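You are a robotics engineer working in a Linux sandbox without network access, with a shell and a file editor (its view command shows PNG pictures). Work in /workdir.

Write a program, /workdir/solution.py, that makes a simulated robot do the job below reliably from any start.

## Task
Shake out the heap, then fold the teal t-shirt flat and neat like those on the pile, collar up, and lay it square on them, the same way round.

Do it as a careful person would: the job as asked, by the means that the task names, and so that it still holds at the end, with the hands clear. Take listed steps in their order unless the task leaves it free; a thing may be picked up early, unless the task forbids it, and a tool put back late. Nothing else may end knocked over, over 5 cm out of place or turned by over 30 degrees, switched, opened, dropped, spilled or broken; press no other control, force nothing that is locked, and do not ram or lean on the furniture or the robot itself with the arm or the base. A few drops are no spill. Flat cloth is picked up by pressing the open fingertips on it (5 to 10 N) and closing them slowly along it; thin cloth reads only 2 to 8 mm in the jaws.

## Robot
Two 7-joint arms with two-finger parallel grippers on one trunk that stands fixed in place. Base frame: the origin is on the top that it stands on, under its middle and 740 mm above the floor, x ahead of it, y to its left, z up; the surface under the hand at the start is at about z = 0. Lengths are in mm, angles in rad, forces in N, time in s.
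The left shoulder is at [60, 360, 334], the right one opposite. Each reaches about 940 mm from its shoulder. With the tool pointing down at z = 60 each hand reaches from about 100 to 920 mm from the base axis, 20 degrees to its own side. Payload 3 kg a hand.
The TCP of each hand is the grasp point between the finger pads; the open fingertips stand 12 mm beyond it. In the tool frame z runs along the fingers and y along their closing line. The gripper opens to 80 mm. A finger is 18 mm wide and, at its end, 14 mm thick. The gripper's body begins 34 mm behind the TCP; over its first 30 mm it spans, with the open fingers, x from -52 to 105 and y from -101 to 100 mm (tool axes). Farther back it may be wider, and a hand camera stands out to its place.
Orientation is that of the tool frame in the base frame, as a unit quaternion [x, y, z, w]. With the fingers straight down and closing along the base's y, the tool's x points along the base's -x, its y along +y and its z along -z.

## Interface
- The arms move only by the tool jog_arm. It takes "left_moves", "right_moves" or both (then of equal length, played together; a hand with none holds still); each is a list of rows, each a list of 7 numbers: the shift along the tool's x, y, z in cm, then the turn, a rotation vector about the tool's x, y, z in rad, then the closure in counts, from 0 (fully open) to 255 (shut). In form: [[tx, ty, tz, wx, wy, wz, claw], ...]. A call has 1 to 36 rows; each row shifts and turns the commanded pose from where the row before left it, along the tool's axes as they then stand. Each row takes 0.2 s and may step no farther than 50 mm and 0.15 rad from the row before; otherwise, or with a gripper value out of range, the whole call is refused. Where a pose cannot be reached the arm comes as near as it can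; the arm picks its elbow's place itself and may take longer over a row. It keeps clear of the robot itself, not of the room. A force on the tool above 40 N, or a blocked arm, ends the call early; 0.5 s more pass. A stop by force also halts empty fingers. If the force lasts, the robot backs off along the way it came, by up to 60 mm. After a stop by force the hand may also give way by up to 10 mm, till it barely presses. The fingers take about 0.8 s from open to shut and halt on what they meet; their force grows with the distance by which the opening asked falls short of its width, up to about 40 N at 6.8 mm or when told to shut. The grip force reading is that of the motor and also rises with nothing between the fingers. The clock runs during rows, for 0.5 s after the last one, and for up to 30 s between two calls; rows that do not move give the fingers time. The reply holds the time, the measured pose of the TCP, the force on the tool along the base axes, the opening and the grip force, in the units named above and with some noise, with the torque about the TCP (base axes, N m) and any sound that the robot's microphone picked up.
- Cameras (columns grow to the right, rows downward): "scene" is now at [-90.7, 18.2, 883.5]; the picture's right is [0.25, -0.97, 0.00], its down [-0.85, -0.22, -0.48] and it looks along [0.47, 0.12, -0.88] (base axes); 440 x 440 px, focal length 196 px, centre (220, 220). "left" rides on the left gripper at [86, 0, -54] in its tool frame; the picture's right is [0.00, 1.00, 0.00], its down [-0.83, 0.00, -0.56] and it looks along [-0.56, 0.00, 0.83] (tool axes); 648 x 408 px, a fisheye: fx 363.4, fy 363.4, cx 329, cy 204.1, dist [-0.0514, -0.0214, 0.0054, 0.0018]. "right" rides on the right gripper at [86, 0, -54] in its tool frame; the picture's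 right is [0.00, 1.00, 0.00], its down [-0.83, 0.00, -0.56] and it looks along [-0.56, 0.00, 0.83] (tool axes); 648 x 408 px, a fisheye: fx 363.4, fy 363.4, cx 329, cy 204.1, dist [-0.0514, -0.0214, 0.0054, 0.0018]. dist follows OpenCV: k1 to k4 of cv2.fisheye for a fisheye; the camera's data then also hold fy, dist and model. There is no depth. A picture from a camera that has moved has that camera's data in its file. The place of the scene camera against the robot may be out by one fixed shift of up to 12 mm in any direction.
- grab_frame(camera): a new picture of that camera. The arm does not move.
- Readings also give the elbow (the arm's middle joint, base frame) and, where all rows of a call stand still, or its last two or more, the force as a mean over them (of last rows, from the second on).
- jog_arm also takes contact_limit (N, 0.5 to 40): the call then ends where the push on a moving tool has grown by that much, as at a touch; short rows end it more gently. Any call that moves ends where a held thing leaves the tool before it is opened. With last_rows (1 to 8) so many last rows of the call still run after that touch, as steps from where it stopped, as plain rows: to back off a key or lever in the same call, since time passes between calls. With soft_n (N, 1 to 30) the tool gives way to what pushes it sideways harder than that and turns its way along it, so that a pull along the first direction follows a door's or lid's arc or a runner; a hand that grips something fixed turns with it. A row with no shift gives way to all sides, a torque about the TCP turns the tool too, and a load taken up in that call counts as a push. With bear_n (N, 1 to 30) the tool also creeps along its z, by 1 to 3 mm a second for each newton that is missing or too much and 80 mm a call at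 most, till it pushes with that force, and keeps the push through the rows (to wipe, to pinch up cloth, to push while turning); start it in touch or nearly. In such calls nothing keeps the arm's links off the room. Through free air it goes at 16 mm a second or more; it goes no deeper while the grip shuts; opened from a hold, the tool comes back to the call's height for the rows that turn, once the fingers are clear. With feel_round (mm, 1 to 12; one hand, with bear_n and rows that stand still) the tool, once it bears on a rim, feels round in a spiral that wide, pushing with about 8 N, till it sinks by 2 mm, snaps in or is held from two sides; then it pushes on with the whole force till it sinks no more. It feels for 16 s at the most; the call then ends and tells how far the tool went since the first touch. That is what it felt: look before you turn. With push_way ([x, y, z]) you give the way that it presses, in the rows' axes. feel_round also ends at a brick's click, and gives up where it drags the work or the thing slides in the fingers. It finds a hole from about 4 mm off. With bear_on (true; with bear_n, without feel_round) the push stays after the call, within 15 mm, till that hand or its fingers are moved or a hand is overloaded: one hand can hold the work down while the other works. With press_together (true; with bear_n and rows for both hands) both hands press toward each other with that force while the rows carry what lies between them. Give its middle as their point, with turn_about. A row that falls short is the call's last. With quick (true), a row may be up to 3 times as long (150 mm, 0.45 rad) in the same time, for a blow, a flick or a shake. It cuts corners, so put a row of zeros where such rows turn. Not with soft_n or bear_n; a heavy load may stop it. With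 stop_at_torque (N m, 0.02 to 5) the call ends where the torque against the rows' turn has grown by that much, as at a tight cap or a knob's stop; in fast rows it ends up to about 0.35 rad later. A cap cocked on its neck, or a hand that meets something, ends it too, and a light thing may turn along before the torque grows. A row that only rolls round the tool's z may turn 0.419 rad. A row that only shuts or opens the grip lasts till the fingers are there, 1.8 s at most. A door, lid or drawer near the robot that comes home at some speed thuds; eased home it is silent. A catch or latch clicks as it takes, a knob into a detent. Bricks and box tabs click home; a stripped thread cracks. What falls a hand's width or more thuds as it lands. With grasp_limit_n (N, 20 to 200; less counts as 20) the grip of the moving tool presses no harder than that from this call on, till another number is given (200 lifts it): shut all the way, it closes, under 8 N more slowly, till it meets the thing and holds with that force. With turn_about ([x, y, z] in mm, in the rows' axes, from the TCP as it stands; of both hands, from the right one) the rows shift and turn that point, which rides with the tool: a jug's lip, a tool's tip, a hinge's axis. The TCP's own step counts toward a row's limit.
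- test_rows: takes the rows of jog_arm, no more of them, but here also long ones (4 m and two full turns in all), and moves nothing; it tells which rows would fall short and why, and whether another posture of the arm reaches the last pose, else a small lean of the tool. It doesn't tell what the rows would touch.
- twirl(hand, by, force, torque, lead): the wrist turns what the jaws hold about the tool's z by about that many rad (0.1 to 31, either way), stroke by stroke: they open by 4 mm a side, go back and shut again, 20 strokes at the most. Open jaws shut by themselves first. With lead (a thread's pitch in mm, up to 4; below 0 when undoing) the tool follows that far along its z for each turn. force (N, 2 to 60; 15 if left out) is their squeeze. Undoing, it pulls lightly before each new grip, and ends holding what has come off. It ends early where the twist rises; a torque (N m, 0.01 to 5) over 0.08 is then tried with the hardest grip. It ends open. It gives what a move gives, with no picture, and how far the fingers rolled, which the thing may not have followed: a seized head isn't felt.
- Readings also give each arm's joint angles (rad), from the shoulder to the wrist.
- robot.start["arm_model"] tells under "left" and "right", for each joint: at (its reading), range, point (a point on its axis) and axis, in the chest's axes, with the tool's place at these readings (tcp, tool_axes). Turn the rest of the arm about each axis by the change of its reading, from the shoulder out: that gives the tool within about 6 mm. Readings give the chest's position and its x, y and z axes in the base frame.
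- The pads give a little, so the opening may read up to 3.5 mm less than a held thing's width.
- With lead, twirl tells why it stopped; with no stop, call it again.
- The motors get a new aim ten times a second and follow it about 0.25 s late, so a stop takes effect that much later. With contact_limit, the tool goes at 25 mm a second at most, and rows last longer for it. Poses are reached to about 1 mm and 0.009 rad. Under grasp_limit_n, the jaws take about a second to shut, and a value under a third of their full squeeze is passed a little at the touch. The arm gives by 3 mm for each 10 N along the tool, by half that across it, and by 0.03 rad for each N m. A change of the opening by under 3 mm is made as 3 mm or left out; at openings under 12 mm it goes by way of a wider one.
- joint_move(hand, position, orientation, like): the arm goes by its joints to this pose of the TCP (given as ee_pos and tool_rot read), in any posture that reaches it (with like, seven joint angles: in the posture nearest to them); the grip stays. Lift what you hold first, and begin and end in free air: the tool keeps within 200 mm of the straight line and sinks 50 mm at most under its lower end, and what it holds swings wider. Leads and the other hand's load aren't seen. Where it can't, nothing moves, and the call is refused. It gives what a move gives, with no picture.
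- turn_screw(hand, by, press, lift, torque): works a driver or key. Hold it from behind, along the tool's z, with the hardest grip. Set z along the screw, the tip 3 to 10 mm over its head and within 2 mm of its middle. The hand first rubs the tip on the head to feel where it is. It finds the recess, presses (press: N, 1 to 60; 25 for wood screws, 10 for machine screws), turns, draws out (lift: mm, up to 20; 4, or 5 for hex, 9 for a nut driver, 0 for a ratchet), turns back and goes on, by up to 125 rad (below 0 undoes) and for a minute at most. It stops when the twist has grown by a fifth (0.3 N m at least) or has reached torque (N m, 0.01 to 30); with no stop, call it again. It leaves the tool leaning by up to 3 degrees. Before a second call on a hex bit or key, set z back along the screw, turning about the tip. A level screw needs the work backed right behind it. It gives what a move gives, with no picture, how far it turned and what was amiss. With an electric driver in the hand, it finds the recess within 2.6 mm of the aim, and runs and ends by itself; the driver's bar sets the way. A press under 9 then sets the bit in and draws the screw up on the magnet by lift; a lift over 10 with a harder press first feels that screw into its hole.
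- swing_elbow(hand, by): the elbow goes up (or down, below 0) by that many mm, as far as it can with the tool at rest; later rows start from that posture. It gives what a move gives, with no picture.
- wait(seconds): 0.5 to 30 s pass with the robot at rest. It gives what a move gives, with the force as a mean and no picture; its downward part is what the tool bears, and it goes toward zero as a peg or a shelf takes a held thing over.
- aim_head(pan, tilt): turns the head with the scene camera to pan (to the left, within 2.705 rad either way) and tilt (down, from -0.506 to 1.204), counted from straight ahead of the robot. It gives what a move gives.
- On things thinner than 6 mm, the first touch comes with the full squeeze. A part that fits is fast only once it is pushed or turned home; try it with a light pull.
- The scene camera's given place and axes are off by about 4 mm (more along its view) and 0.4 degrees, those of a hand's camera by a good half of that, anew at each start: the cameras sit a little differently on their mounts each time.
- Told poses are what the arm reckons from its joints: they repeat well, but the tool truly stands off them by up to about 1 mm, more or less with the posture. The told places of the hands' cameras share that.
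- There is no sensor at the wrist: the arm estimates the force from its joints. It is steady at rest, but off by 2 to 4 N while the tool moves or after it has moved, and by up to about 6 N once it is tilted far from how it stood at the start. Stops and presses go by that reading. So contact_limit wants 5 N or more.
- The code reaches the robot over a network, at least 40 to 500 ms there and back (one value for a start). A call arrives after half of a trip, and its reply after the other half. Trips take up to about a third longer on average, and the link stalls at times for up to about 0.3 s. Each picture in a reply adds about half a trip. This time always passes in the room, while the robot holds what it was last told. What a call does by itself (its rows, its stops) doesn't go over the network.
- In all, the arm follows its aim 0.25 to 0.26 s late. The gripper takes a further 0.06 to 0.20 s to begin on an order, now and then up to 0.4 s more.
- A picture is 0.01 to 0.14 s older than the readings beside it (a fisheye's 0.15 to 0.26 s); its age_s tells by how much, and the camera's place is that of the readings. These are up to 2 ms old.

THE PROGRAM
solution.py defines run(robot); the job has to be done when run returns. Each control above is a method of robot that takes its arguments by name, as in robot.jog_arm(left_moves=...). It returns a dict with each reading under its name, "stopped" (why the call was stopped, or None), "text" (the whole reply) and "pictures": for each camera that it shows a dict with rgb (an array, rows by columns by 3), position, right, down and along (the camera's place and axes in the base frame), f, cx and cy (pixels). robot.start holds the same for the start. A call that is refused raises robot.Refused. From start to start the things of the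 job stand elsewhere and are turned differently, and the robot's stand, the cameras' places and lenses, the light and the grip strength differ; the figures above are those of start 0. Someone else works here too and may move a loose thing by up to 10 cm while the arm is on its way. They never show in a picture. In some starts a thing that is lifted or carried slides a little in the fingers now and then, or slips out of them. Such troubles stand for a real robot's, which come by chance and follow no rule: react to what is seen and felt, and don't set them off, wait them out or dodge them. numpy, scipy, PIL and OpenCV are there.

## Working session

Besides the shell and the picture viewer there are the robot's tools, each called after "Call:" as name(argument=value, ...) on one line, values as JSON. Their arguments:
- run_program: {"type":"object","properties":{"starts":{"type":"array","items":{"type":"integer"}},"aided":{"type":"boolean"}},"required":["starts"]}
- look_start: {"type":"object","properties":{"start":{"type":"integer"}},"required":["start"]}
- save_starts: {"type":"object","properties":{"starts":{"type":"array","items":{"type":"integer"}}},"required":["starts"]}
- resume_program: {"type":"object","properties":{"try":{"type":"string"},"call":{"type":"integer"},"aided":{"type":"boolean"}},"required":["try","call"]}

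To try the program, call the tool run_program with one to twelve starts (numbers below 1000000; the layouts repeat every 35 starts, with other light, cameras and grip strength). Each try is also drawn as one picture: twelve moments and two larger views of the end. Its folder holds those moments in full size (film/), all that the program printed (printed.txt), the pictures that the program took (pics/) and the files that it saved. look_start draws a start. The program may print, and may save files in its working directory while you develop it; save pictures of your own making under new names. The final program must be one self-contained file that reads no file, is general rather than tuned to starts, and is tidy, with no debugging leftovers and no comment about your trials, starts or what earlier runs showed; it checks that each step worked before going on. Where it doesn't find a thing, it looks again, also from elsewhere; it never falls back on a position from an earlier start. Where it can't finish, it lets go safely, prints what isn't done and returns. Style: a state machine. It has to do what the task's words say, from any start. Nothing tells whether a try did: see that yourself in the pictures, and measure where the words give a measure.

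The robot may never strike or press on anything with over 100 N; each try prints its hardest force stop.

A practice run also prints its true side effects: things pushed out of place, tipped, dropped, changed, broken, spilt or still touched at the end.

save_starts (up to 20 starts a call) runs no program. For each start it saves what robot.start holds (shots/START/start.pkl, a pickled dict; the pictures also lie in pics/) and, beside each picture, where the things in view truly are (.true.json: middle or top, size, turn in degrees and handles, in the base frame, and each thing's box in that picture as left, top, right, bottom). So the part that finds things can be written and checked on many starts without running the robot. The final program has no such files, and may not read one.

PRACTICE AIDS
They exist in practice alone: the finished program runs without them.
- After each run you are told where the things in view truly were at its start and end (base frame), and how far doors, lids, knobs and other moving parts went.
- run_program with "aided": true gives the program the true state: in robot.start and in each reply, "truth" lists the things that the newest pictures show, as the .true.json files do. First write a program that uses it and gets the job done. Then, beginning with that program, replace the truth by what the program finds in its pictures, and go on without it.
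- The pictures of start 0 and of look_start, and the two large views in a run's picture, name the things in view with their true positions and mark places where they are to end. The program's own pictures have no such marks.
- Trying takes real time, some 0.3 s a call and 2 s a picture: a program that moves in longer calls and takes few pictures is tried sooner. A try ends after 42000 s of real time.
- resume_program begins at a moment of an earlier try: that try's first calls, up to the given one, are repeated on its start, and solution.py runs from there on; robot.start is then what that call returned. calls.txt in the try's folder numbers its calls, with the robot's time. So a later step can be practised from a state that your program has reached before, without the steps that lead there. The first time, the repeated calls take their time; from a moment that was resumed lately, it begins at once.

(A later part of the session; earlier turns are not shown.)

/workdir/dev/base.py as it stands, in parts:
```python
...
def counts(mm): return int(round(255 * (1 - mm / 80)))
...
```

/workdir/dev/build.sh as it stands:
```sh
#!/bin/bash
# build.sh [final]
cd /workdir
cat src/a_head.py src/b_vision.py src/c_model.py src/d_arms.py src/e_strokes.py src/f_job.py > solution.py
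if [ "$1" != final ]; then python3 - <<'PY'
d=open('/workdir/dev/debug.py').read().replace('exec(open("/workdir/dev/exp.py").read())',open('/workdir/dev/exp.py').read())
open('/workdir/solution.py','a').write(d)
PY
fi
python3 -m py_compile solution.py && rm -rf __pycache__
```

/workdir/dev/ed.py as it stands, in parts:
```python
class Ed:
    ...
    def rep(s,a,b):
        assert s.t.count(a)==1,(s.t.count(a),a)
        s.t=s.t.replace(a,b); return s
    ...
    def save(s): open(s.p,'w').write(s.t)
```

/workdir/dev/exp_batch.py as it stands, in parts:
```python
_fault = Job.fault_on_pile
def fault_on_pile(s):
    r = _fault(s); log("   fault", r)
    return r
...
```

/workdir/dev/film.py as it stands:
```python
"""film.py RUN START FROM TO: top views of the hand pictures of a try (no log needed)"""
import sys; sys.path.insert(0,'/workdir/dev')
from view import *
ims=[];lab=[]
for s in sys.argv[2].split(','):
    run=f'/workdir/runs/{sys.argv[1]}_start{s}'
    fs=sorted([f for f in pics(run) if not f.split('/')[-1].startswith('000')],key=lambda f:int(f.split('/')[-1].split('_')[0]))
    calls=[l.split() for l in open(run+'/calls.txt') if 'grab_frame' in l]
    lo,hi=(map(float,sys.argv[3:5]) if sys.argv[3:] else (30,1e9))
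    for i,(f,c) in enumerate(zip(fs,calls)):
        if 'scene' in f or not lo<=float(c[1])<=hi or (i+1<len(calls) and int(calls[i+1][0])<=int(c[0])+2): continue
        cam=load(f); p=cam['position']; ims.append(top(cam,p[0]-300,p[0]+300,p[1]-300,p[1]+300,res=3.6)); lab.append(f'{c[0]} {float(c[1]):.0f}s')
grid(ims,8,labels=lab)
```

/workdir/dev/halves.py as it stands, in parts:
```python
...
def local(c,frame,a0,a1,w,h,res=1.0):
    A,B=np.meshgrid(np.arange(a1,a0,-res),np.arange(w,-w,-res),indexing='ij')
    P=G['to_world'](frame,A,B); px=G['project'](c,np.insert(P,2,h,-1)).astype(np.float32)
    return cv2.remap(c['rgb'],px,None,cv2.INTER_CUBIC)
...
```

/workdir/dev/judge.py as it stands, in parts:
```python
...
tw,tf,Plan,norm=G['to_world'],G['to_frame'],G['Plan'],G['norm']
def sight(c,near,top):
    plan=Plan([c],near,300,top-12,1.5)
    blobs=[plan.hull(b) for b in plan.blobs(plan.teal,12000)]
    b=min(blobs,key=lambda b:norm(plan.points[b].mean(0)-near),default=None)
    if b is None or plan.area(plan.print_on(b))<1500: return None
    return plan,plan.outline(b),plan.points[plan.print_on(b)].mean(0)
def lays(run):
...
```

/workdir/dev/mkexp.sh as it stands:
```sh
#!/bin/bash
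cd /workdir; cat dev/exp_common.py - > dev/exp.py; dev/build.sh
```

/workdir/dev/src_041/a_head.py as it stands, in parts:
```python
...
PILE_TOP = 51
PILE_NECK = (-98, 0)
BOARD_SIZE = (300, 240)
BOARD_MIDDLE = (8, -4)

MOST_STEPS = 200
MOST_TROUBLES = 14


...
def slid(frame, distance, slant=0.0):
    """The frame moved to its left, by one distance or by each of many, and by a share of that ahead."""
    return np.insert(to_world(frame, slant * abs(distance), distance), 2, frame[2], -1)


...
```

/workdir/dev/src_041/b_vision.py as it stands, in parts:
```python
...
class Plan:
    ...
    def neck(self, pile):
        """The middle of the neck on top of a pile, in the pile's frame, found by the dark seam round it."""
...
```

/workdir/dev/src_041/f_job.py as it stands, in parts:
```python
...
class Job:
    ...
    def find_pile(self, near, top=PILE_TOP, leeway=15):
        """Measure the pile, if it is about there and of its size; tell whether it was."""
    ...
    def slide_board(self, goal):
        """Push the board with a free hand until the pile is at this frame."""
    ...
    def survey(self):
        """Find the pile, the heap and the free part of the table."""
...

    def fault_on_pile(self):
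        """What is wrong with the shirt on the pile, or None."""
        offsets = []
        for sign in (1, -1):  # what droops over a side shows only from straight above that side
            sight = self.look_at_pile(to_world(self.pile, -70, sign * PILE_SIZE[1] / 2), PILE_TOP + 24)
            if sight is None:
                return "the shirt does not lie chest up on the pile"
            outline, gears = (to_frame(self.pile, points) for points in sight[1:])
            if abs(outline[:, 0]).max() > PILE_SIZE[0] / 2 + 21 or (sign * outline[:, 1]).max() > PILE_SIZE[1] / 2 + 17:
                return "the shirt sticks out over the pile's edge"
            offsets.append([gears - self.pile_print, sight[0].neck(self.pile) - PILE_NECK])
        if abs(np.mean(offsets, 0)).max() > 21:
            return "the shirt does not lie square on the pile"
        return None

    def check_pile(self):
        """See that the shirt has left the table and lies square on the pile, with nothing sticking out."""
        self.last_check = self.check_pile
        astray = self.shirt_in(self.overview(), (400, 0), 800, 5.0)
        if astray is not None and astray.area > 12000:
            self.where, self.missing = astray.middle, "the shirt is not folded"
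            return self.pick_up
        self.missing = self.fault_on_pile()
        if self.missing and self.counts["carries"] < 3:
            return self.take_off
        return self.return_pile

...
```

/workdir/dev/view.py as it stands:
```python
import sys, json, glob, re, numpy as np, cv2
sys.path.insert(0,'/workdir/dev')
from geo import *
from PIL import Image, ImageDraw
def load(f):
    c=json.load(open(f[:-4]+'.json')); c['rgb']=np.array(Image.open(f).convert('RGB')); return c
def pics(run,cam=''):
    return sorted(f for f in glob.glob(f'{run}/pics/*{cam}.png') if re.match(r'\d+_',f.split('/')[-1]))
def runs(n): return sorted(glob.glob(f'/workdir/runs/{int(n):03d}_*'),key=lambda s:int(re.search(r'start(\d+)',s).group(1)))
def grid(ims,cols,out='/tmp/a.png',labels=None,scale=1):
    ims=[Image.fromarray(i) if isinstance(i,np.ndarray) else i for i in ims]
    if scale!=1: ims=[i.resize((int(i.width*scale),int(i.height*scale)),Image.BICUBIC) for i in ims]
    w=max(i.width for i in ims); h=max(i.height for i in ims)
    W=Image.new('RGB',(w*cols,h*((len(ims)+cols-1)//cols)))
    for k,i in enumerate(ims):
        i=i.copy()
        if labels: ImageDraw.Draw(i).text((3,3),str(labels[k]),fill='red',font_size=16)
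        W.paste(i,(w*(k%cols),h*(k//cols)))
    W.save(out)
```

```bash
cd /workdir; python3 dev/judge.py 041; grep -H . runs/041_*/printed.txt
```

```text
444 calls 150 t 436.7 lays 1 
    along [-122.  121.] across [-94. 100.] print [-9. -3.] neck [-109.    4.] [-111.    9.] own neck [-99.  -2.]
445 calls 126 t 375.3 lays 1 
    along [-109.  123.] across [-93.  98.] print [ 1. -2.] neck [-93. -12.] [-93.  -7.] own neck [-99.  -2.]
446 calls 184 t 616.6 lays 1 
    along [-110.  127.] across [-94.  95.] print [13.  3.] neck [-86.  -5.] [-86.   6.] own neck [-100.   -2.]
447 calls 148 t 459.7 lays 1 
    along [-114.  129.] across [-104.  101.] print [12.  8.] neck [-84. -17.] [-81.  -6.] own neck [-100.   -1.]
448 calls 126 t 403.7 lays 1 
    along [-127.  117.] across [-97. 100.] print [-17.  -3.] neck [-112.   -2.] [-111.   -2.] own neck [-99.  -1.]
449 calls 127 t 404.0 lays 1 
    along [-121.  117.] across [-94.  95.] print [-7.  1.] neck [-104.   -6.] [-105.    0.] own neck [-99.  -2.]
450 calls 295 t 887.6 lays 2 
    along [-116.  127.] across [-100.   96.] print [ 7. -7.] neck [-94. -29.] [-95. -18.] own neck [-100.   -2.]
    along [-119.  124.] across [-94.  96.] print [-3.  5.] neck [-103.   -2.] [-124.    3.] own neck [-100.   -2.]
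451 calls 106 t 325.2 lays 1 
    along [-120.  121.] across [-93.  93.] print [-8.  4.] neck [-104.    9.] [-105.   13.] own neck [-99.  -1.]
452 calls 287 t 897.1 lays 2 
    along [-110.  126.] across [-100.   95.] print [ 14. -12.] neck [-76. -15.] [-76.  -5.] own neck [-99.  -2.]
    along [-115.  119.] across [-100.  100.] print [-2.  8.] neck [-100.    2.] [-99.   5.] own neck [-99.  -2.]
453 calls 106 t 325.2 lays 1 
    along [-110.  121.] across [-102.   93.] print [ 7. -9.] neck [-89. -17.] [-91. -11.] own neck [-99.  -1.]
454 calls 128 t 397.6 lays 1 
    along [-111.  122.] across [-97.  96.] print [ 5. -9.] neck [-95. -15.] [-94.  -8.] own neck [-99.  -2.]
455 calls 281 t 803.4 lays 1 
    along [-115.  122.] across [-96.  95.] print [-1.  2.] neck [-99.   0.] [-96.   5.] own neck [-98.  -1.]
```

View /tmp/a.png

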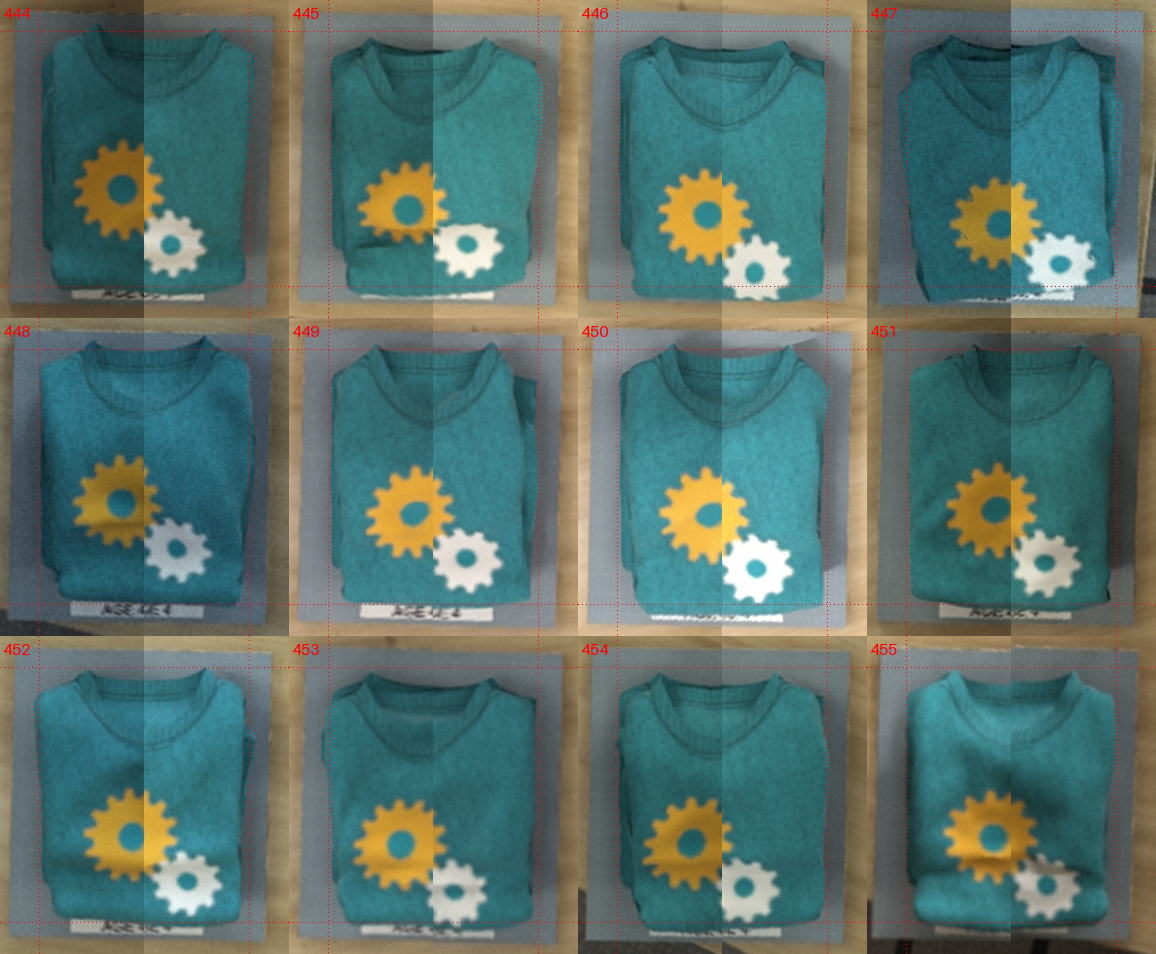

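```bash
cd /workdir && cat > /tmp/v.py <<'EOF'
import sys; sys.path.insert(0,'/workdir/dev')
from judge import *
run='/workdir/runs/041_start447'
fs=sorted([f for f in pics(run) if not f.split('/')[-1].startswith('000')],key=lambda f:int(f.split('/')[-1].split('_')[0]))
calls=[l.split() for l in open(run+'/calls.txt') if 'grab_frame' in l]
ims=[];lab=[]
for f,c in zip(fs,calls):
    if 'scene' in f or float(c[1])<150: continue
    cam=load(f); p=cam['position']; r=260 if p[2]>500 else 200
    ims.append(top(cam,p[0]-25-r,p[0]-25+r,p[1]-r,p[1]+r,res=r/150)); lab.append(f'{c[0]} {float(c[1]):.0f}s')
grid(ims,4,labels=lab)
EOF
python3 /tmp/v.py
```

```text
(no output)
```

View /tmp/a.png

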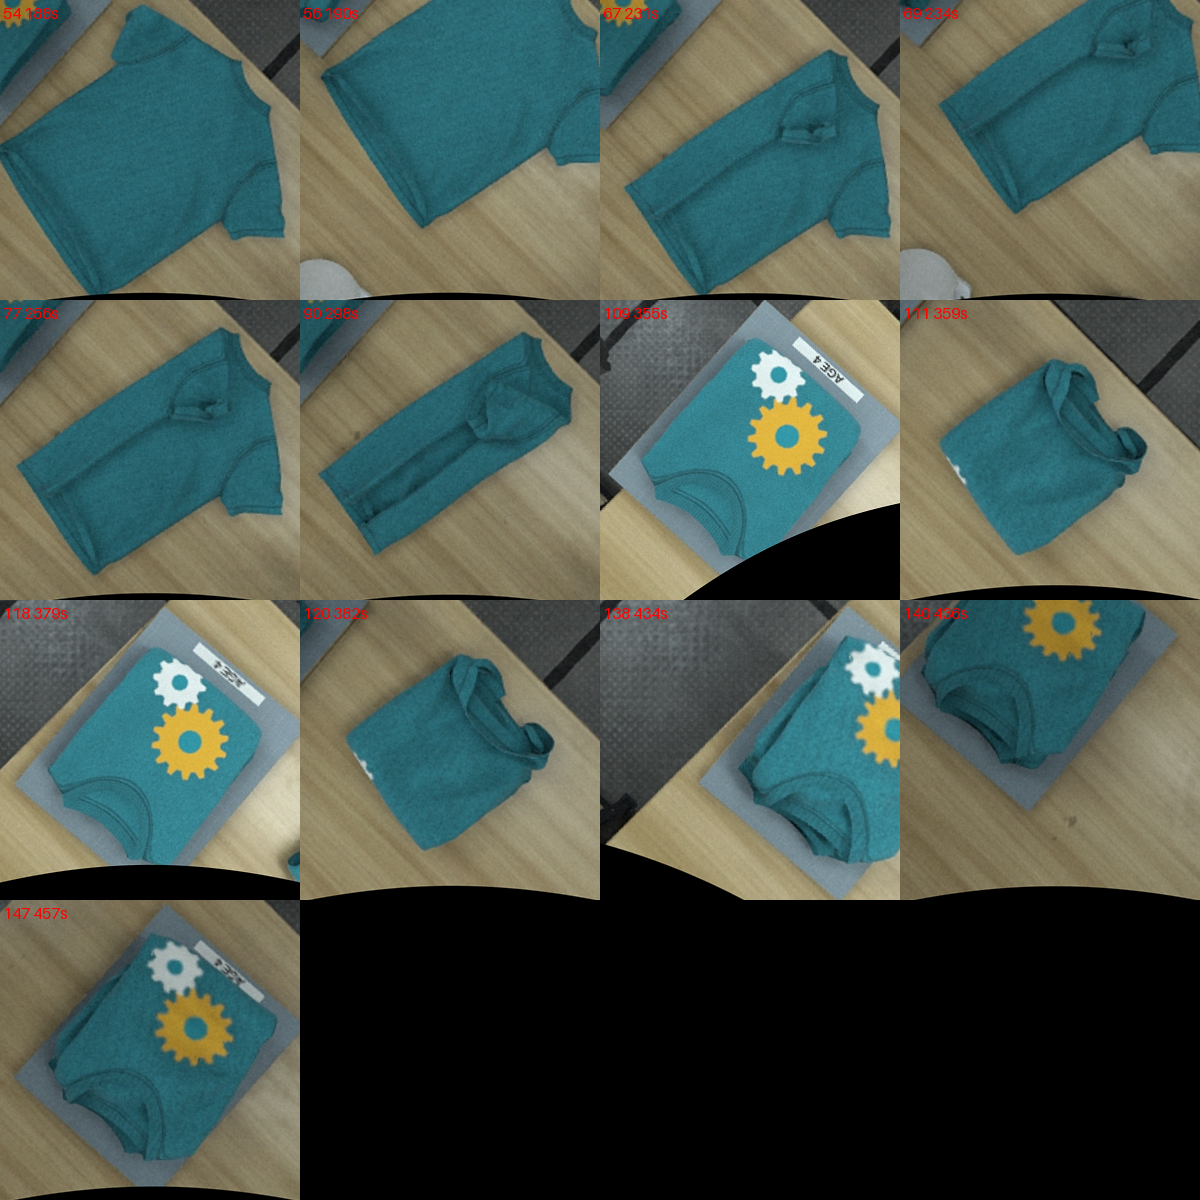

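```bash
cd /workdir && cat > /tmp/tab.py <<'EOF'
import sys; sys.path.insert(0,'/workdir/dev')
from judge import *
R=[]
for n in ('036','037','038','039','041'):
  for run in runs(n):
    for P,s0,cs in lays(run):
        S=[sight(c,tw(P,-70,g*92),75) for c,g in zip(cs,(1,-1))]
        if any(s is None for s in S): continue
        g=np.mean([tf(P,s[2]) for s in S],0)-tf(P,s0[2]); k=np.mean([s[0].neck(P) for s in S],0)-(-98,-3)
        Q=P+(0,0,np.pi); l,r=(local(c,Q,-138,138,120,62,1.2) for c in cs); w=l.shape[1]//2
        R.append((run.split('start')[1],np.r_[g,k,g[1]-k[1]],np.hstack([r[:,:w],l[:,w:]])))
pickle.dump(R,open('/tmp/lays.pkl','wb'))
R.sort(key=lambda r:-abs(r[1]*(0.75,1,0.75,1,1)).max())
print(len(R),np.mean([r[1] for r in R],0),np.std([r[1] for r in R],0))
for r in R[:24]: print(r[0],r[1],round(abs(r[1]*(0.75,1,0.75,1,1)).max(),1))
grid([r[2] for r in R[:24]],6,labels=['%s %.0f'%(r[0],abs(r[1]*(0.75,1,0.75,1,1)).max()) for r in R[:24]])
EOF
python3 /tmp/tab.py
```

```text
60 [ 3. -2.  4. -3.  1.] [ 8.  7. 10. 10.  8.]
173 [ 11.  -8.  18. -24.  16.] 24.0
432 [  3.  12.   3.  23. -11.] 23.0
440 [ 18.   2.  26. -18.  21.] 20.7
450 [  7.  -7.   4. -20.  13.] 20.5
440 [ 14.  -3.  18. -20.  17.] 20.0
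75 [ 13. -12.  25.  -8.  -4.] 18.8
168 [  5. -18.  12. -11.  -7.] 18.5
438 [ 10.  -1.  13. -18.  17.] 18.0
173 [ -2. -15.  -2. -17.   2.] 17.0
438 [15.  1. 22.  6. -5.] 16.5
452 [ 14. -12.  22.  -7.  -5.] 16.5
447 [12.  8. 16. -8. 16.] 16.4
160 [  4.   6.   2.  16. -10.] 16.0
439 [  9.  -4.  10. -16.  12.] 16.0
171 [  4.   4.   7. -12.  16.] 15.9
91 [-11.  15. -14.  14.   0.] 14.6
162 [-19.   2. -16.  14. -13.] 14.5
440 [ 14.  -6.  15. -14.   8.] 14.0
451 [ -8.   4.  -6.  14. -10.] 14.0
100 [-4. 12. -2. 14. -1.] 13.5
441 [  5. -12.   6. -14.   2.] 13.5
73 [ 5.  4. 10. -8. 13.] 12.7
448 [-17.  -3. -14.   1.  -4.] 12.5
442 [ 12.  -8.  16. -10.   2.] 12.4
```

View /tmp/a.png

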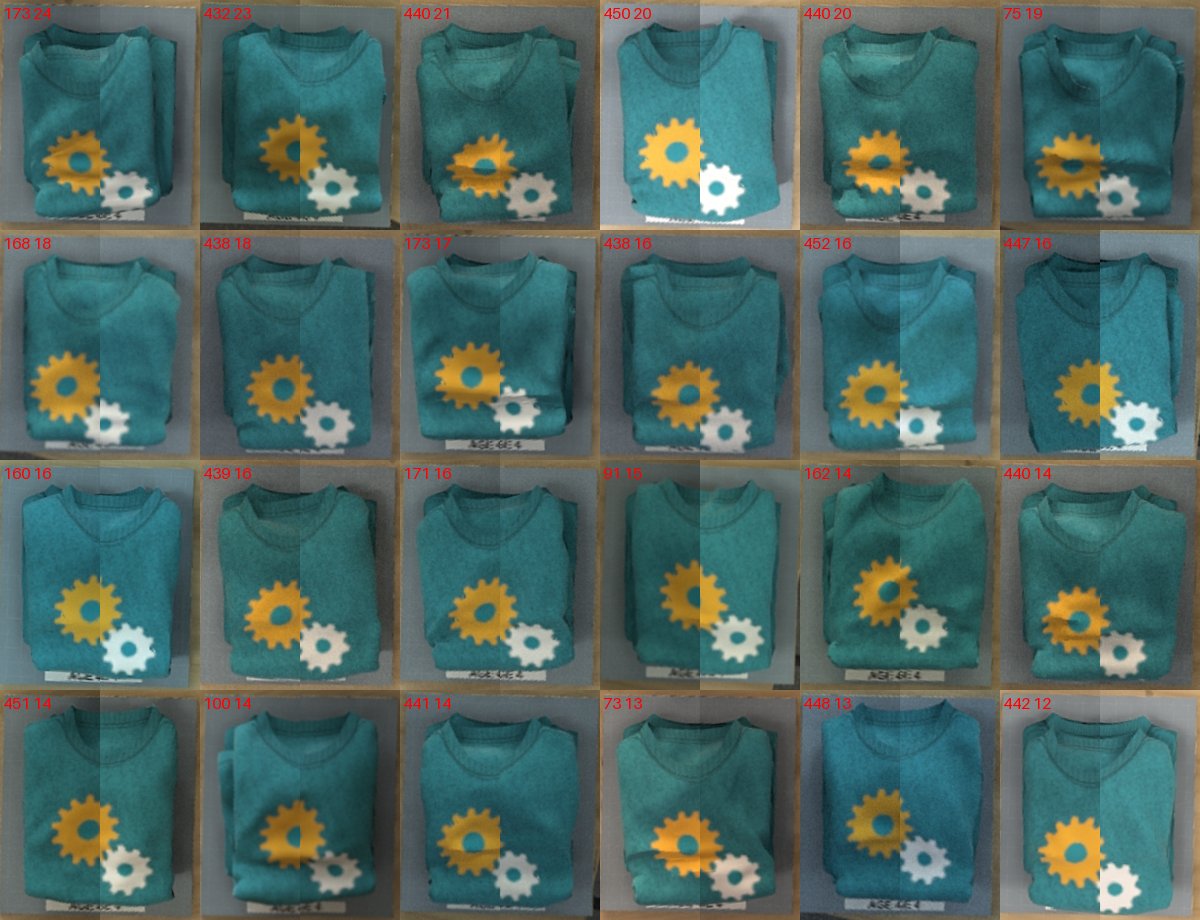

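```bash
cd /workdir && python3 - <<'EOF'
import sys; sys.path.insert(0,'dev')
from ed import Ed
e=Ed('src/a_head.py')
e.rep("PILE_NECK = (-98, 0)\n","PILE_NECK = (-98, -3)\n")
e.rep("MOST_STEPS = 200\nMOST_TROUBLES = 14\n","MOST_STEPS = 260\nMOST_TROUBLES = 18\nLEEWAYS = ((21, 16), (22, 18), (23, 20), (25, 22))  # how far along and across the pile each laying may be off\n")
e.save()
e=Ed('src/f_job.py')
e.rep("""    def fault_on_pile(self):
""","""    def fault_on_pile(self, leeway):
""")
e.rep("""        if abs(np.mean(offsets, 0)).max() > 21:
""","""        gears, neck = np.mean(offsets, 0)
        if (np.abs([gears, neck, gears - neck]) > leeway).any():
""")
e.rep("""        self.missing = self.fault_on_pile()
        if self.missing and self.counts["carries"] < 3:
""","""        laying = np.clip(self.counts["carries"], 1, len(LEEWAYS))
        self.missing = self.fault_on_pile(LEEWAYS[laying - 1])
        if self.missing and laying < len(LEEWAYS):
""")
e.save()
Ed('dev/exp_batch.py').rep("def fault_on_pile(s):\n    r = _fault(s)","def fault_on_pile(s, leeway):\n    r = _fault(s, leeway)").save()
EOF
dev/mkexp.sh < dev/exp_batch.py && (timeout 560 python3 dev/mock.py 3 11 & timeout 560 python3 dev/mock.py 5; wait) 2>&1 | tail -8 | cut -c1-500; dev/build.sh final; sed -n 1,56p solution.py; awk 'length>130' solution.py | wc -l
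```

```text
3: pick_up make_room spread turn_over fold_side fold_side fold_half carry return_pile
11: !the table has no room for folding that t !the table has no room for folding that t !the table has no room for folding that t give_up return_pile
5: pick_up make_room spread turn_over fold_side fold_side fold_half carry take_off make_room spread turn_over fold_side fold_side fold_half carry take_off make_room spread turn_over fold_side fold_side fold_half carry take_off make_room spread turn_over fold_side fold_side fold_half carry return_pile return_pile
"""Shake out the heaped t-shirt, fold it like those on the pile and lay it on them.

A state machine: each state makes one move with the cloth or looks at its result, and
names the next state. The straight way runs down the left; a check that fails leads right.

    survey
    pick_up, make_room, shake, take_far_tip, spread
    assess ................ regrip, or pick_up anew
    turn_over
    assess ................ brush_sleeve, or turn_over again
    fold_side (twice)
    check_sides ........... tuck, or assess
    fold_half
    check_packet .......... pick_up anew
    bring_pile, carry
    check_pile ............ take_off, and shake anew
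    return_pile

A trouble in any state leads to recover, and too many of them to give_up.
Lengths are in mm, angles in rad, all in the base frame.
"""
import collections
import contextlib
import itertools
import re

import cv2
import numpy as np
from scipy.spatial.transform import Rotation

HANDS = ("left", "right")
SIDE = {"left": 1, "right": -1}
OTHER = {"left": "right", "right": "left"}

# The shirt, lying flat. Its own frame starts in the middle of the hem and points to the collar.
BODY_WIDTH = 314
BODY_LENGTH = 432
COLLAR_WIDTH = 94
NECKLINE = (56, 62)  # depth and half width
ARMPIT = 250
CUFF = (325, 225)

# The pile and its board. The pile's frame starts in its middle and points from the collar to the fold.
PILE_SIZE = (222, 184)
PILE_TOP = 51
PILE_NECK = (-98, -3)
BOARD_SIZE = (300, 240)
BOARD_MIDDLE = (8, -4)

MOST_STEPS = 260
MOST_TROUBLES = 18
LEEWAYS = ((21, 16), (22, 18), (23, 20), (25, 22))  # how far along and across the pile each laying may be off


class Trouble(Exception):
    """A step did not go as planned."""
6
```

```bash
cd /workdir && cp -r src dev/src_042 && dev/mkexp.sh <<'EOF'
def setup(job):
    job.survey()
    def nudge():
        job.slide_board(slid(job.pile, -130, 0.4)); job.find_pile(job.pile[:2]); log("   after 1", job.pile, job.home)
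        job.slide_board(slid(job.pile, 130, 0.0)); job.find_pile(job.pile[:2]); log("   after 2", job.pile, job.home)
        return job.return_pile
    return nudge
def stop(job, state, history): return len(history) > 8
EOF
```

```text
(no output)
```

Call:
run_program(starts=[0,26,30], aided=true)

```text
start 0: the program ran to its end; ended at 77 s after 27 calls; force stops 0; side effects: none; picture: runs/042_start0/film.png
truly, at the start (base frame, mm): teal t-shirt middle [414.0, 112.0, 32.0], its own corners (two of the hem, then the upper outer ends) [[488.0, 140.0, 1.0], [422.0, 111.0, 1.0], [337.0, 191.0, 1.0], [489.0, 55.0, 1.0]], the middle of its top edge [327.0, 108.0, 5.0], 21% lying open; folded teal t-shirt middle [520.0, 489.0, 40.0], turned 100.0 degrees; folded teal t-shirt middle [509.0, 477.0, 19.0], turned 98.0 degrees; shirt board middle [528.0, 486.0, 5.0], turned 99.0 degrees
truly, at the end (base frame, mm): teal t-shirt middle [414.0, 112.0, 32.0], its own corners (two of the hem, then the upper outer ends) [[488.0, 140.0, 1.0], [422.0, 111.0, 1.0], [337.0, 191.0, 1.0], [489.0, 55.0, 1.0]], the middle of its top edge [327.0, 108.0, 5.0], 21% lying open; folded teal t-shirt middle [516.0, 493.0, 40.0], turned 103.0 degrees; folded teal t-shirt middle [506.0, 481.0, 19.0], turned 100.0 degrees; shirt board middle [524.0, 490.0, 5.0], turned 102.0 degrees
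nudge return_pile return_pile

start 26: the program ran to its end; ended at 80 s after 27 calls; force stops 0; side effects: shirt board was pushed out of place; picture: runs/042_start26/film.png
truly, at the start (base frame, mm): teal t-shirt middle [345.0, -20.0, 32.0], its own corners (two of the hem, then the upper outer ends) [[382.0, -90.0, 1.0], [344.0, -28.0, 1.0], [413.0, 66.0, 1.0], [298.0, -102.0, 1.0]], the middle of its top edge [330.0, 65.0, 5.0], 20% lying open; folded teal t-shirt middle [603.0, 148.0, 40.0], turned 46.0 degrees; folded teal t-shirt middle [593.0, 152.0, 19.0], turned 44.0 degrees; shirt board middle [604.0, 139.0, 5.0], turned 45.0 degrees
truly, at the end (base frame, mm): teal t-shirt middle [335.0, -34.0, 30.0], its own corners (two of the hem, then the upper outer ends) [[374.0, -102.0, 1.0], [336.0, -39.0, 2.0], [386.0, 5.0, 8.0], [295.0, -107.0, 1.0]], the middle of its top edge [329.0, 55.0, 6.0], 19% lying open
nudge return_pile !the pile's board is out of reach return_pile !the pile's board is out of reach return_pile !the pile's board is out of reach

start 30: the program ran to its end; ended at 67 s after 27 calls; force stops 0; side effects: none; picture: runs/042_start30/film.png
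truly, at the start (base frame, mm): teal t-shirt middle [341.0, 103.0, 32.0], its own corners (two of the hem, then the upper outer ends) [[418.0, 124.0, 1.0], [348.0, 101.0, 1.0], [273.0, 190.0, 1.0], [410.0, 39.0, 1.0]], the middle of its top edge [254.0, 109.0, 5.0], 20% lying open; folded teal t-shirt middle [395.0, 525.0, 40.0], turned 71.0 degrees; folded teal t-shirt middle [385.0, 523.0, 19.0], turned 68.0 degrees; shirt board middle [400.0, 518.0, 5.0], turned 70.0 degrees
truly, at the end (base frame, mm): teal t-shirt middle [343.0, 109.0, 25.0], its own corners (two of the hem, then the upper outer ends) [[422.0, 125.0, 2.0], [349.0, 109.0, 1.0], [273.0, 190.0, 1.0], [410.0, 39.0, 1.0]], the middle of its top edge [253.0, 110.0, 5.0], 22% lying open; folded teal t-shirt middle [398.0, 530.0, 40.0], turned 73.0 degrees; folded teal t-shirt middle [389.0, 528.0, 19.0], turned 70.0 degrees; shirt board middle [403.0, 523.0, 5.0], turned 72.0 degrees
nudge return_pile return_pile
```

```bash
cd /workdir && dev/build.sh final && tail -5 solution.py && grep -c "development only" solution.py; md5sum solution.py
```

```text
        job.work(job.give_up, 8, 2)
    if job.missing:
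        print(f"Not done: {job.missing}. Last trouble: {job.trouble}.")
    if job.home is not None:
        print("Not done: the pile's board is not back in its place.")
0
c8f9c4b05d40a8147218eff6e1ae3bc4  solution.py
```

Call:
run_program(starts=[456,457,458,459,460,461,462,463,464,465,466,467])

```text
start 456: the program ran to its end; ended at 971 s after 329 calls; force stops 2, the hardest at 56 N; side effects: none; picture: runs/043_start456/film.png
truly, at the start (base frame, mm): teal t-shirt middle [275.0, -82.0, 32.0], its own corners (two of the hem, then the upper outer ends) [[350.0, -105.0, 1.0], [280.0, -88.0, 1.0], [263.0, 28.0, 1.0], [299.0, -173.0, 1.0]], the middle of its top edge [204.0, -31.0, 5.0], 21% lying open; folded teal t-shirt middle [560.0, 90.0, 40.0], turned 43.0 degrees; folded teal t-shirt middle [552.0, 96.0, 19.0], turned 41.0 degrees; shirt board middle [561.0, 82.0, 5.0], turned 42.0 degrees
truly, at the end (base frame, mm): teal t-shirt middle [574.0, 81.0, 67.0], its own corners (two of the hem, then the upper outer ends) [[503.0, 129.0, 56.0], [550.0, 148.0, 58.0], [536.0, 87.0, 73.0], [571.0, 131.0, 70.0]], the middle of its top edge [495.0, 173.0, 52.0], 26% lying open

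start 457: the program ran to its end; ended at 713 s after 281 calls; force stops 0; side effects: shirt on the floor; picture: runs/043_start457/film.png
truly, at the start (base frame, mm): teal t-shirt middle [322.0, 14.0, 32.0], its own corners (two of the hem, then the upper outer ends) [[370.0, -50.0, 1.0], [323.0, 6.0, 1.0], [377.0, 110.0, 1.0], [289.0, -75.0, 1.0]], the middle of its top edge [294.0, 96.0, 5.0], 21% lying open; folded teal t-shirt middle [542.0, 146.0, 40.0], turned 33.0 degrees; folded teal t-shirt middle [537.0, 154.0, 19.0], turned 30.0 degrees; shirt board middle [542.0, 137.0, 5.0], turned 32.0 degrees
truly, at the end (base frame, mm): teal t-shirt middle [453.0, -228.0, -719.0], its own corners (two of the hem, then the upper outer ends) [[438.0, -332.0, -738.0], [347.0, -278.0, -738.0], [571.0, -202.0, -733.0], [462.0, -282.0, -713.0]], the middle of its top edge [529.0, -311.0, -731.0], 24% lying open
Not done: the shirt is not folded. Last trouble: no tip of the shirt is in reach.

start 458: the program ran to its end; ended at 357 s after 117 calls; force stops 0; side effects: none; picture: runs/043_start458/film.png
truly, at the start (base frame, mm): teal t-shirt middle [411.0, -26.0, 32.0], its own corners (two of the hem, then the upper outer ends) [[489.0, -45.0, 1.0], [417.0, -32.0, 1.0], [392.0, 83.0, 1.0], [442.0, -116.0, 1.0]], the middle of its top edge [338.0, 20.0, 5.0], 21% lying open; folded teal t-shirt middle [458.0, 379.0, 40.0], turned 83.0 degrees; folded teal t-shirt middle [448.0, 382.0, 19.0], turned 81.0 degrees; shirt board middle [465.0, 373.0, 5.0], turned 82.0 degrees
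truly, at the end (base frame, mm): teal t-shirt middle [470.0, 376.0, 65.0], its own corners (two of the hem, then the upper outer ends) [[373.0, 349.0, 55.0], [413.0, 423.0, 70.0], [428.0, 339.0, 74.0], [453.0, 415.0, 71.0]], the middle of its top edge [354.0, 381.0, 52.0], 28% lying open; folded teal t-shirt middle [449.0, 382.0, 19.0], turned 81.0 degrees; shirt board middle [465.0, 373.0, 5.0], turned 82.0 degrees

start 459: the program ran to its end; ended at 1398 s after 438 calls; force stops 0; side effects: none; picture: runs/043_start459/film.png
truly, at the start (base frame, mm): teal t-shirt middle [438.0, -189.0, 32.0], its own corners (two of the hem, then the upper outer ends) [[516.0, -173.0, 1.0], [445.0, -191.0, 1.0], [376.0, -98.0, 1.0], [503.0, -257.0, 1.0]], the middle of its top edge [352.0, -177.0, 5.0], 21% lying open; folded teal t-shirt middle [512.0, 204.0, 40.0], turned 110.0 degrees; folded teal t-shirt middle [504.0, 194.0, 19.0], turned 107.0 degrees; shirt board middle [520.0, 202.0, 5.0], turned 108.0 degrees
truly, at the end (base frame, mm): teal t-shirt middle [514.0, 229.0, 65.0], its own corners (two of the hem, then the upper outer ends) [[439.0, 139.0, 56.0], [413.0, 261.0, 65.0], [480.0, 270.0, 65.0], [468.0, 216.0, 64.0]], the middle of its top edge [405.0, 204.0, 52.0], 28% lying open

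start 460: the program ran to its end; ended at 1258 s after 403 calls; force stops 0; side effects: none; picture: runs/043_start460/film.png
truly, at the start (base frame, mm): teal t-shirt middle [373.0, 26.0, 32.0], its own corners (two of the hem, then the upper outer ends) [[449.0, 3.0, 1.0], [378.0, 20.0, 1.0], [360.0, 136.0, 1.0], [398.0, -65.0, 1.0]], the middle of its top edge [302.0, 76.0, 5.0], 21% lying open; folded teal t-shirt middle [435.0, 383.0, 40.0], turned 103.0 degrees; folded teal t-shirt middle [424.0, 371.0, 19.0], turned 100.0 degrees; shirt board middle [442.0, 380.0, 5.0], turned 102.0 degrees
truly, at the end (base frame, mm): teal t-shirt middle [460.0, 382.0, 64.0], its own corners (two of the hem, then the upper outer ends) [[370.0, 318.0, 55.0], [355.0, 379.0, 56.0], [443.0, 342.0, 67.0], [411.0, 419.0, 59.0]], the middle of its top edge [357.0, 349.0, 55.0], 25% lying open; folded teal t-shirt middle [437.0, 381.0, 40.0], turned 105.0 degrees; folded teal t-shirt middle [427.0, 368.0, 19.0], turned 102.0 degrees; shirt board middle [445.0, 377.0, 5.0], turned 104.0 degrees

start 461: the program ran to its end; ended at 417 s after 133 calls; force stops 0; side effects: none; picture: runs/043_start461/film.png
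truly, at the start (base frame, mm): teal t-shirt middle [415.0, -51.0, 32.0], its own corners (two of the hem, then the upper outer ends) [[491.0, -29.0, 1.0], [422.0, -53.0, 1.0], [345.0, 35.0, 1.0], [485.0, -114.0, 1.0]], the middle of its top edge [328.0, -47.0, 5.0], 21% lying open; folded teal t-shirt middle [432.0, 236.0, 40.0], turned 81.0 degrees; folded teal t-shirt middle [422.0, 239.0, 19.0], turned 79.0 degrees; shirt board middle [438.0, 230.0, 5.0], turned 80.0 degrees
truly, at the end (base frame, mm): teal t-shirt middle [446.0, 236.0, 64.0], its own corners (two of the hem, then the upper outer ends) [[345.0, 216.0, 57.0], [372.0, 297.0, 58.0], [420.0, 219.0, 62.0], [412.0, 274.0, 61.0]], the middle of its top edge [333.0, 257.0, 52.0], 25% lying open

start 462: the program ran to its end; ended at 523 s after 168 calls; force stops 0; side effects: none; picture: runs/043_start462/film.png
truly, at the start (base frame, mm): teal t-shirt middle [463.0, 22.0, 32.0], its own corners (two of the hem, then the upper outer ends) [[540.0, 39.0, 1.0], [470.0, 20.0, 1.0], [398.0, 112.0, 1.0], [529.0, -45.0, 1.0]], the middle of its top edge [376.0, 31.0, 5.0], 20% lying open; folded teal t-shirt middle [508.0, 458.0, 40.0], turned 75.0 degrees; folded teal t-shirt middle [498.0, 458.0, 19.0], turned 72.0 degrees; shirt board middle [513.0, 452.0, 5.0], turned 74.0 degrees
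truly, at the end (base frame, mm): teal t-shirt middle [518.0, 453.0, 66.0], its own corners (two of the hem, then the upper outer ends) [[405.0, 419.0, 57.0], [459.0, 510.0, 62.0], [468.0, 434.0, 66.0], [490.0, 482.0, 65.0]], the middle of its top edge [412.0, 482.0, 52.0], 27% lying open; folded teal t-shirt middle [510.0, 456.0, 40.0], turned 76.0 degrees; folded teal t-shirt middle [501.0, 456.0, 19.0], turned 73.0 degrees; shirt board middle [516.0, 450.0, 5.0], turned 75.0 degrees

start 463: the program ran to its end; ended at 396 s after 134 calls; force stops 0; side effects: none; picture: runs/043_start463/film.png
truly, at the start (base frame, mm): teal t-shirt middle [350.0, 92.0, 32.0], its own corners (two of the hem, then the upper outer ends) [[429.0, 81.0, 1.0], [356.0, 87.0, 1.0], [321.0, 199.0, 1.0], [389.0, 6.0, 1.0]], the middle of its top edge [273.0, 131.0, 5.0], 20% lying open; folded teal t-shirt middle [384.0, 358.0, 40.0], turned 82.0 degrees; folded teal t-shirt middle [374.0, 362.0, 19.0], turned 79.0 degrees; shirt board middle [390.0, 353.0, 5.0], turned 81.0 degrees
truly, at the end (base frame, mm): teal t-shirt middle [398.0, 355.0, 66.0], its own corners (two of the hem, then the upper outer ends) [[296.0, 324.0, 55.0], [328.0, 396.0, 52.0], [366.0, 340.0, 75.0], [390.0, 400.0, 71.0]], the middle of its top edge [289.0, 365.0, 52.0], 25% lying open; folded teal t-shirt middle [386.0, 358.0, 40.0], turned 84.0 degrees; folded teal t-shirt middle [376.0, 360.0, 19.0], turned 81.0 degrees; shirt board middle [392.0, 352.0, 5.0], turned 83.0 degrees

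start 464: the program ran to its end; ended at 353 s after 111 calls; force stops 0; side effects: none; picture: runs/043_start464/film.png
truly, at the start (base frame, mm): teal t-shirt middle [397.0, -38.0, 32.0], its own corners (two of the hem, then the upper outer ends) [[476.0, -31.0, 1.0], [404.0, -42.0, 1.0], [344.0, 58.0, 1.0], [455.0, -113.0, 1.0]], the middle of its top edge [313.0, -19.0, 5.0], 20% lying open; folded teal t-shirt middle [448.0, 287.0, 40.0], turned 80.0 degrees; folded teal t-shirt middle [438.0, 289.0, 19.0], turned 78.0 degrees; shirt board middle [454.0, 281.0, 5.0], turned 79.0 degrees
truly, at the end (base frame, mm): teal t-shirt middle [468.0, 282.0, 65.0], its own corners (two of the hem, then the upper outer ends) [[357.0, 225.0, 54.0], [391.0, 331.0, 55.0], [428.0, 261.0, 67.0], [451.0, 311.0, 76.0]], the middle of its top edge [357.0, 306.0, 52.0], 27% lying open; folded teal t-shirt middle [448.0, 287.0, 40.0], turned 80.0 degrees

start 465: the program ran to its end; ended at 2516 s after 815 calls; force stops 1, the hardest at 75 N; side effects: none; picture: runs/043_start465/film.png
truly, at the start (base frame, mm): teal t-shirt middle [391.0, -49.0, 32.0], its own corners (two of the hem, then the upper outer ends) [[469.0, -34.0, 1.0], [398.0, -51.0, 1.0], [330.0, 43.0, 1.0], [455.0, -118.0, 1.0]], the middle of its top edge [305.0, -36.0, 5.0], 20% lying open; folded teal t-shirt middle [448.0, 275.0, 40.0], turned 83.0 degrees; folded teal t-shirt middle [438.0, 279.0, 19.0], turned 80.0 degrees; shirt board middle [454.0, 270.0, 5.0], turned 81.0 degrees
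truly, at the end (base frame, mm): teal t-shirt middle [466.0, 275.0, 65.0], its own corners (two of the hem, then the upper outer ends) [[371.0, 241.0, 54.0], [396.0, 332.0, 54.0], [424.0, 243.0, 71.0], [419.0, 307.0, 64.0]], the middle of its top edge [348.0, 283.0, 52.0], 28% lying open; folded teal t-shirt middle [453.0, 274.0, 40.0], turned 85.0 degrees

start 466: the program ran to its end; ended at 92 s after 38 calls; force stops 0; side effects: none; picture: runs/043_start466/film.png
truly, at the start (base frame, mm): teal t-shirt middle [233.0, -135.0, 32.0], its own corners (two of the hem, then the upper outer ends) [[312.0, -142.0, 1.0], [239.0, -139.0, 1.0], [198.0, -30.0, 1.0], [276.0, -219.0, 1.0]], the middle of its top edge [153.0, -100.0, 5.0], 20% lying open; folded teal t-shirt middle [291.0, 183.0, 40.0], turned 93.0 degrees
truly, at the end (base frame, mm): teal t-shirt middle [233.0, -135.0, 32.0], its own corners (two of the hem, then the upper outer ends) [[312.0, -142.0, 1.0], [239.0, -139.0, 1.0], [198.0, -30.0, 1.0], [276.0, -219.0, 1.0]], the middle of its top edge [153.0, -100.0, 5.0], 20% lying open
Not done: the shirt is not folded. Last trouble: the table has no room for folding that the arms can reach.

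start 467: the program ran to its end; ended at 3966 s after 1294 calls; force stops 2, the hardest at 48 N; side effects: none; picture: runs/043_start467/film.png
truly, at the start (base frame, mm): teal t-shirt middle [419.0, 102.0, 32.0], its own corners (two of the hem, then the upper outer ends) [[498.0, 103.0, 1.0], [425.0, 98.0, 1.0], [373.0, 202.0, 1.0], [471.0, 23.0, 1.0]], the middle of its top edge [336.0, 128.0, 5.0], 21% lying open; folded teal t-shirt middle [418.0, 462.0, 40.0], turned 113.0 degrees; folded teal t-shirt middle [410.0, 455.0, 19.0], turned 111.0 degrees; shirt board middle [426.0, 461.0, 5.0], turned 112.0 degrees
truly, at the end (base frame, mm): teal t-shirt middle [356.0, 10.0, 4.0], its own corners (two of the hem, then the upper outer ends) [[596.0, -124.0, 10.0], [555.0, 191.0, 14.0], [206.0, 188.0, 32.0], [258.0, -152.0, 1.0]], the middle of its top edge [164.0, -17.0, 4.0], 94% lying open; folded teal t-shirt middle [398.0, 448.0, 40.0], turned 133.0 degrees; folded teal t-shirt middle [396.0, 442.0, 19.0], turned 131.0 degrees; shirt board middle [406.0, 449.0, 5.0], turned 132.0 degrees
Not done: the folded shirt is not on the pile. Last trouble: the arms cannot reach.
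```

```bash
cd /workdir; python3 dev/judge.py 043; cp /tmp/a.png /tmp/b.png; python3 dev/film.py 043 457 10 720
```

```text
456 calls 329 t 971.1 lays 2 
    along [-111.  120.] across [-100.   92.] print [  8. -14.] neck [-91. -33.] [-90. -23.] own neck [-99.  -2.]
    along [-120.  123.] across [-94.  93.] print [-4.  3.] neck [-109.   12.] [-107.   14.] own neck [-100.   -2.]
457 calls 281 t 713.4 lays 1 
    along [-108.  133.] across [-40. 103.] print [ 2. 23.] neck [-86.   8.] [-99.  40.] own neck [-99.  -2.]
458 calls 117 t 357.4 lays 1 
    along [-117.  116.] across [-99.  96.] print [-7. -4.] neck [-104.  -12.] [-105.   -8.] own neck [-99.  -2.]
459 calls 438 t 1397.6 lays 1 
    along [-118.  113.] across [-104.  100.] print [-4.  9.] neck [-102.    8.] [-104.   17.] own neck [-99.  -2.]
460 calls 403 t 1258.2 lays 2 
    along [-111.  127.] across [-96.  92.] print [  7. -14.] neck [-90. -22.] [-92. -16.] own neck [-99.  -1.]
    along [-111.  125.] across [-97.  92.] print [10. -4.] neck [-80. -16.] [-81.  -6.] own neck [-100.   -2.]
461 calls 133 t 416.7 lays 1 
    along [-110.  116.] across [-93.  91.] print [-3. -1.] neck [-99.   2.] [-99.   4.] own neck [-99.  -2.]
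462 calls 168 t 522.5 lays 1 
    along [-113.  114.] across [-94. 103.] print [-6.  2.] neck [-102.    0.] [-102.    8.] own neck [-99.  -1.]
463 calls 134 t 396.2 lays 1 
    along [-112.  117.] across [-93.  92.] print [-2. -5.] neck [-98. -10.] [-100.    0.] own neck [-100.   -2.]
464 calls 111 t 352.8 lays 1 
    along [-111.  121.] across [-108.   92.] print [5. 7.] neck [-89.  -8.] [-89.  -2.] own neck [-99.  -1.]
465 calls 815 t 2516.1 lays 4 
    along [-116.  115.] across [-111.  111.] print [-2. -4.] neck [-104.    7.] [-94. -15.] own neck [-99.  -1.]
    along [-120.  113.] across [-93. 101.] print [-11.  12.] neck [-113.   20.] [-109.   18.] own neck [-99.  -1.]
    along [-116.  125.] across [-112.  110.] print [-4. -9.] neck [-105.  -17.] [-91. -15.] own neck [-98.  -1.]
    along [-119.  122.] across [-95. 105.] print [-4. 12.] neck [-103.    0.] [-103.    6.] own neck [-98.  -1.]
466 calls 38 t 91.7 lays 0 
467 calls 1294 t 3965.4 lays 1 
    along [-116.  122.] across [-106.   93.] print [ -1. -13.] neck [-99. -28.] [-99. -22.] own neck [-99.  -2.]
```

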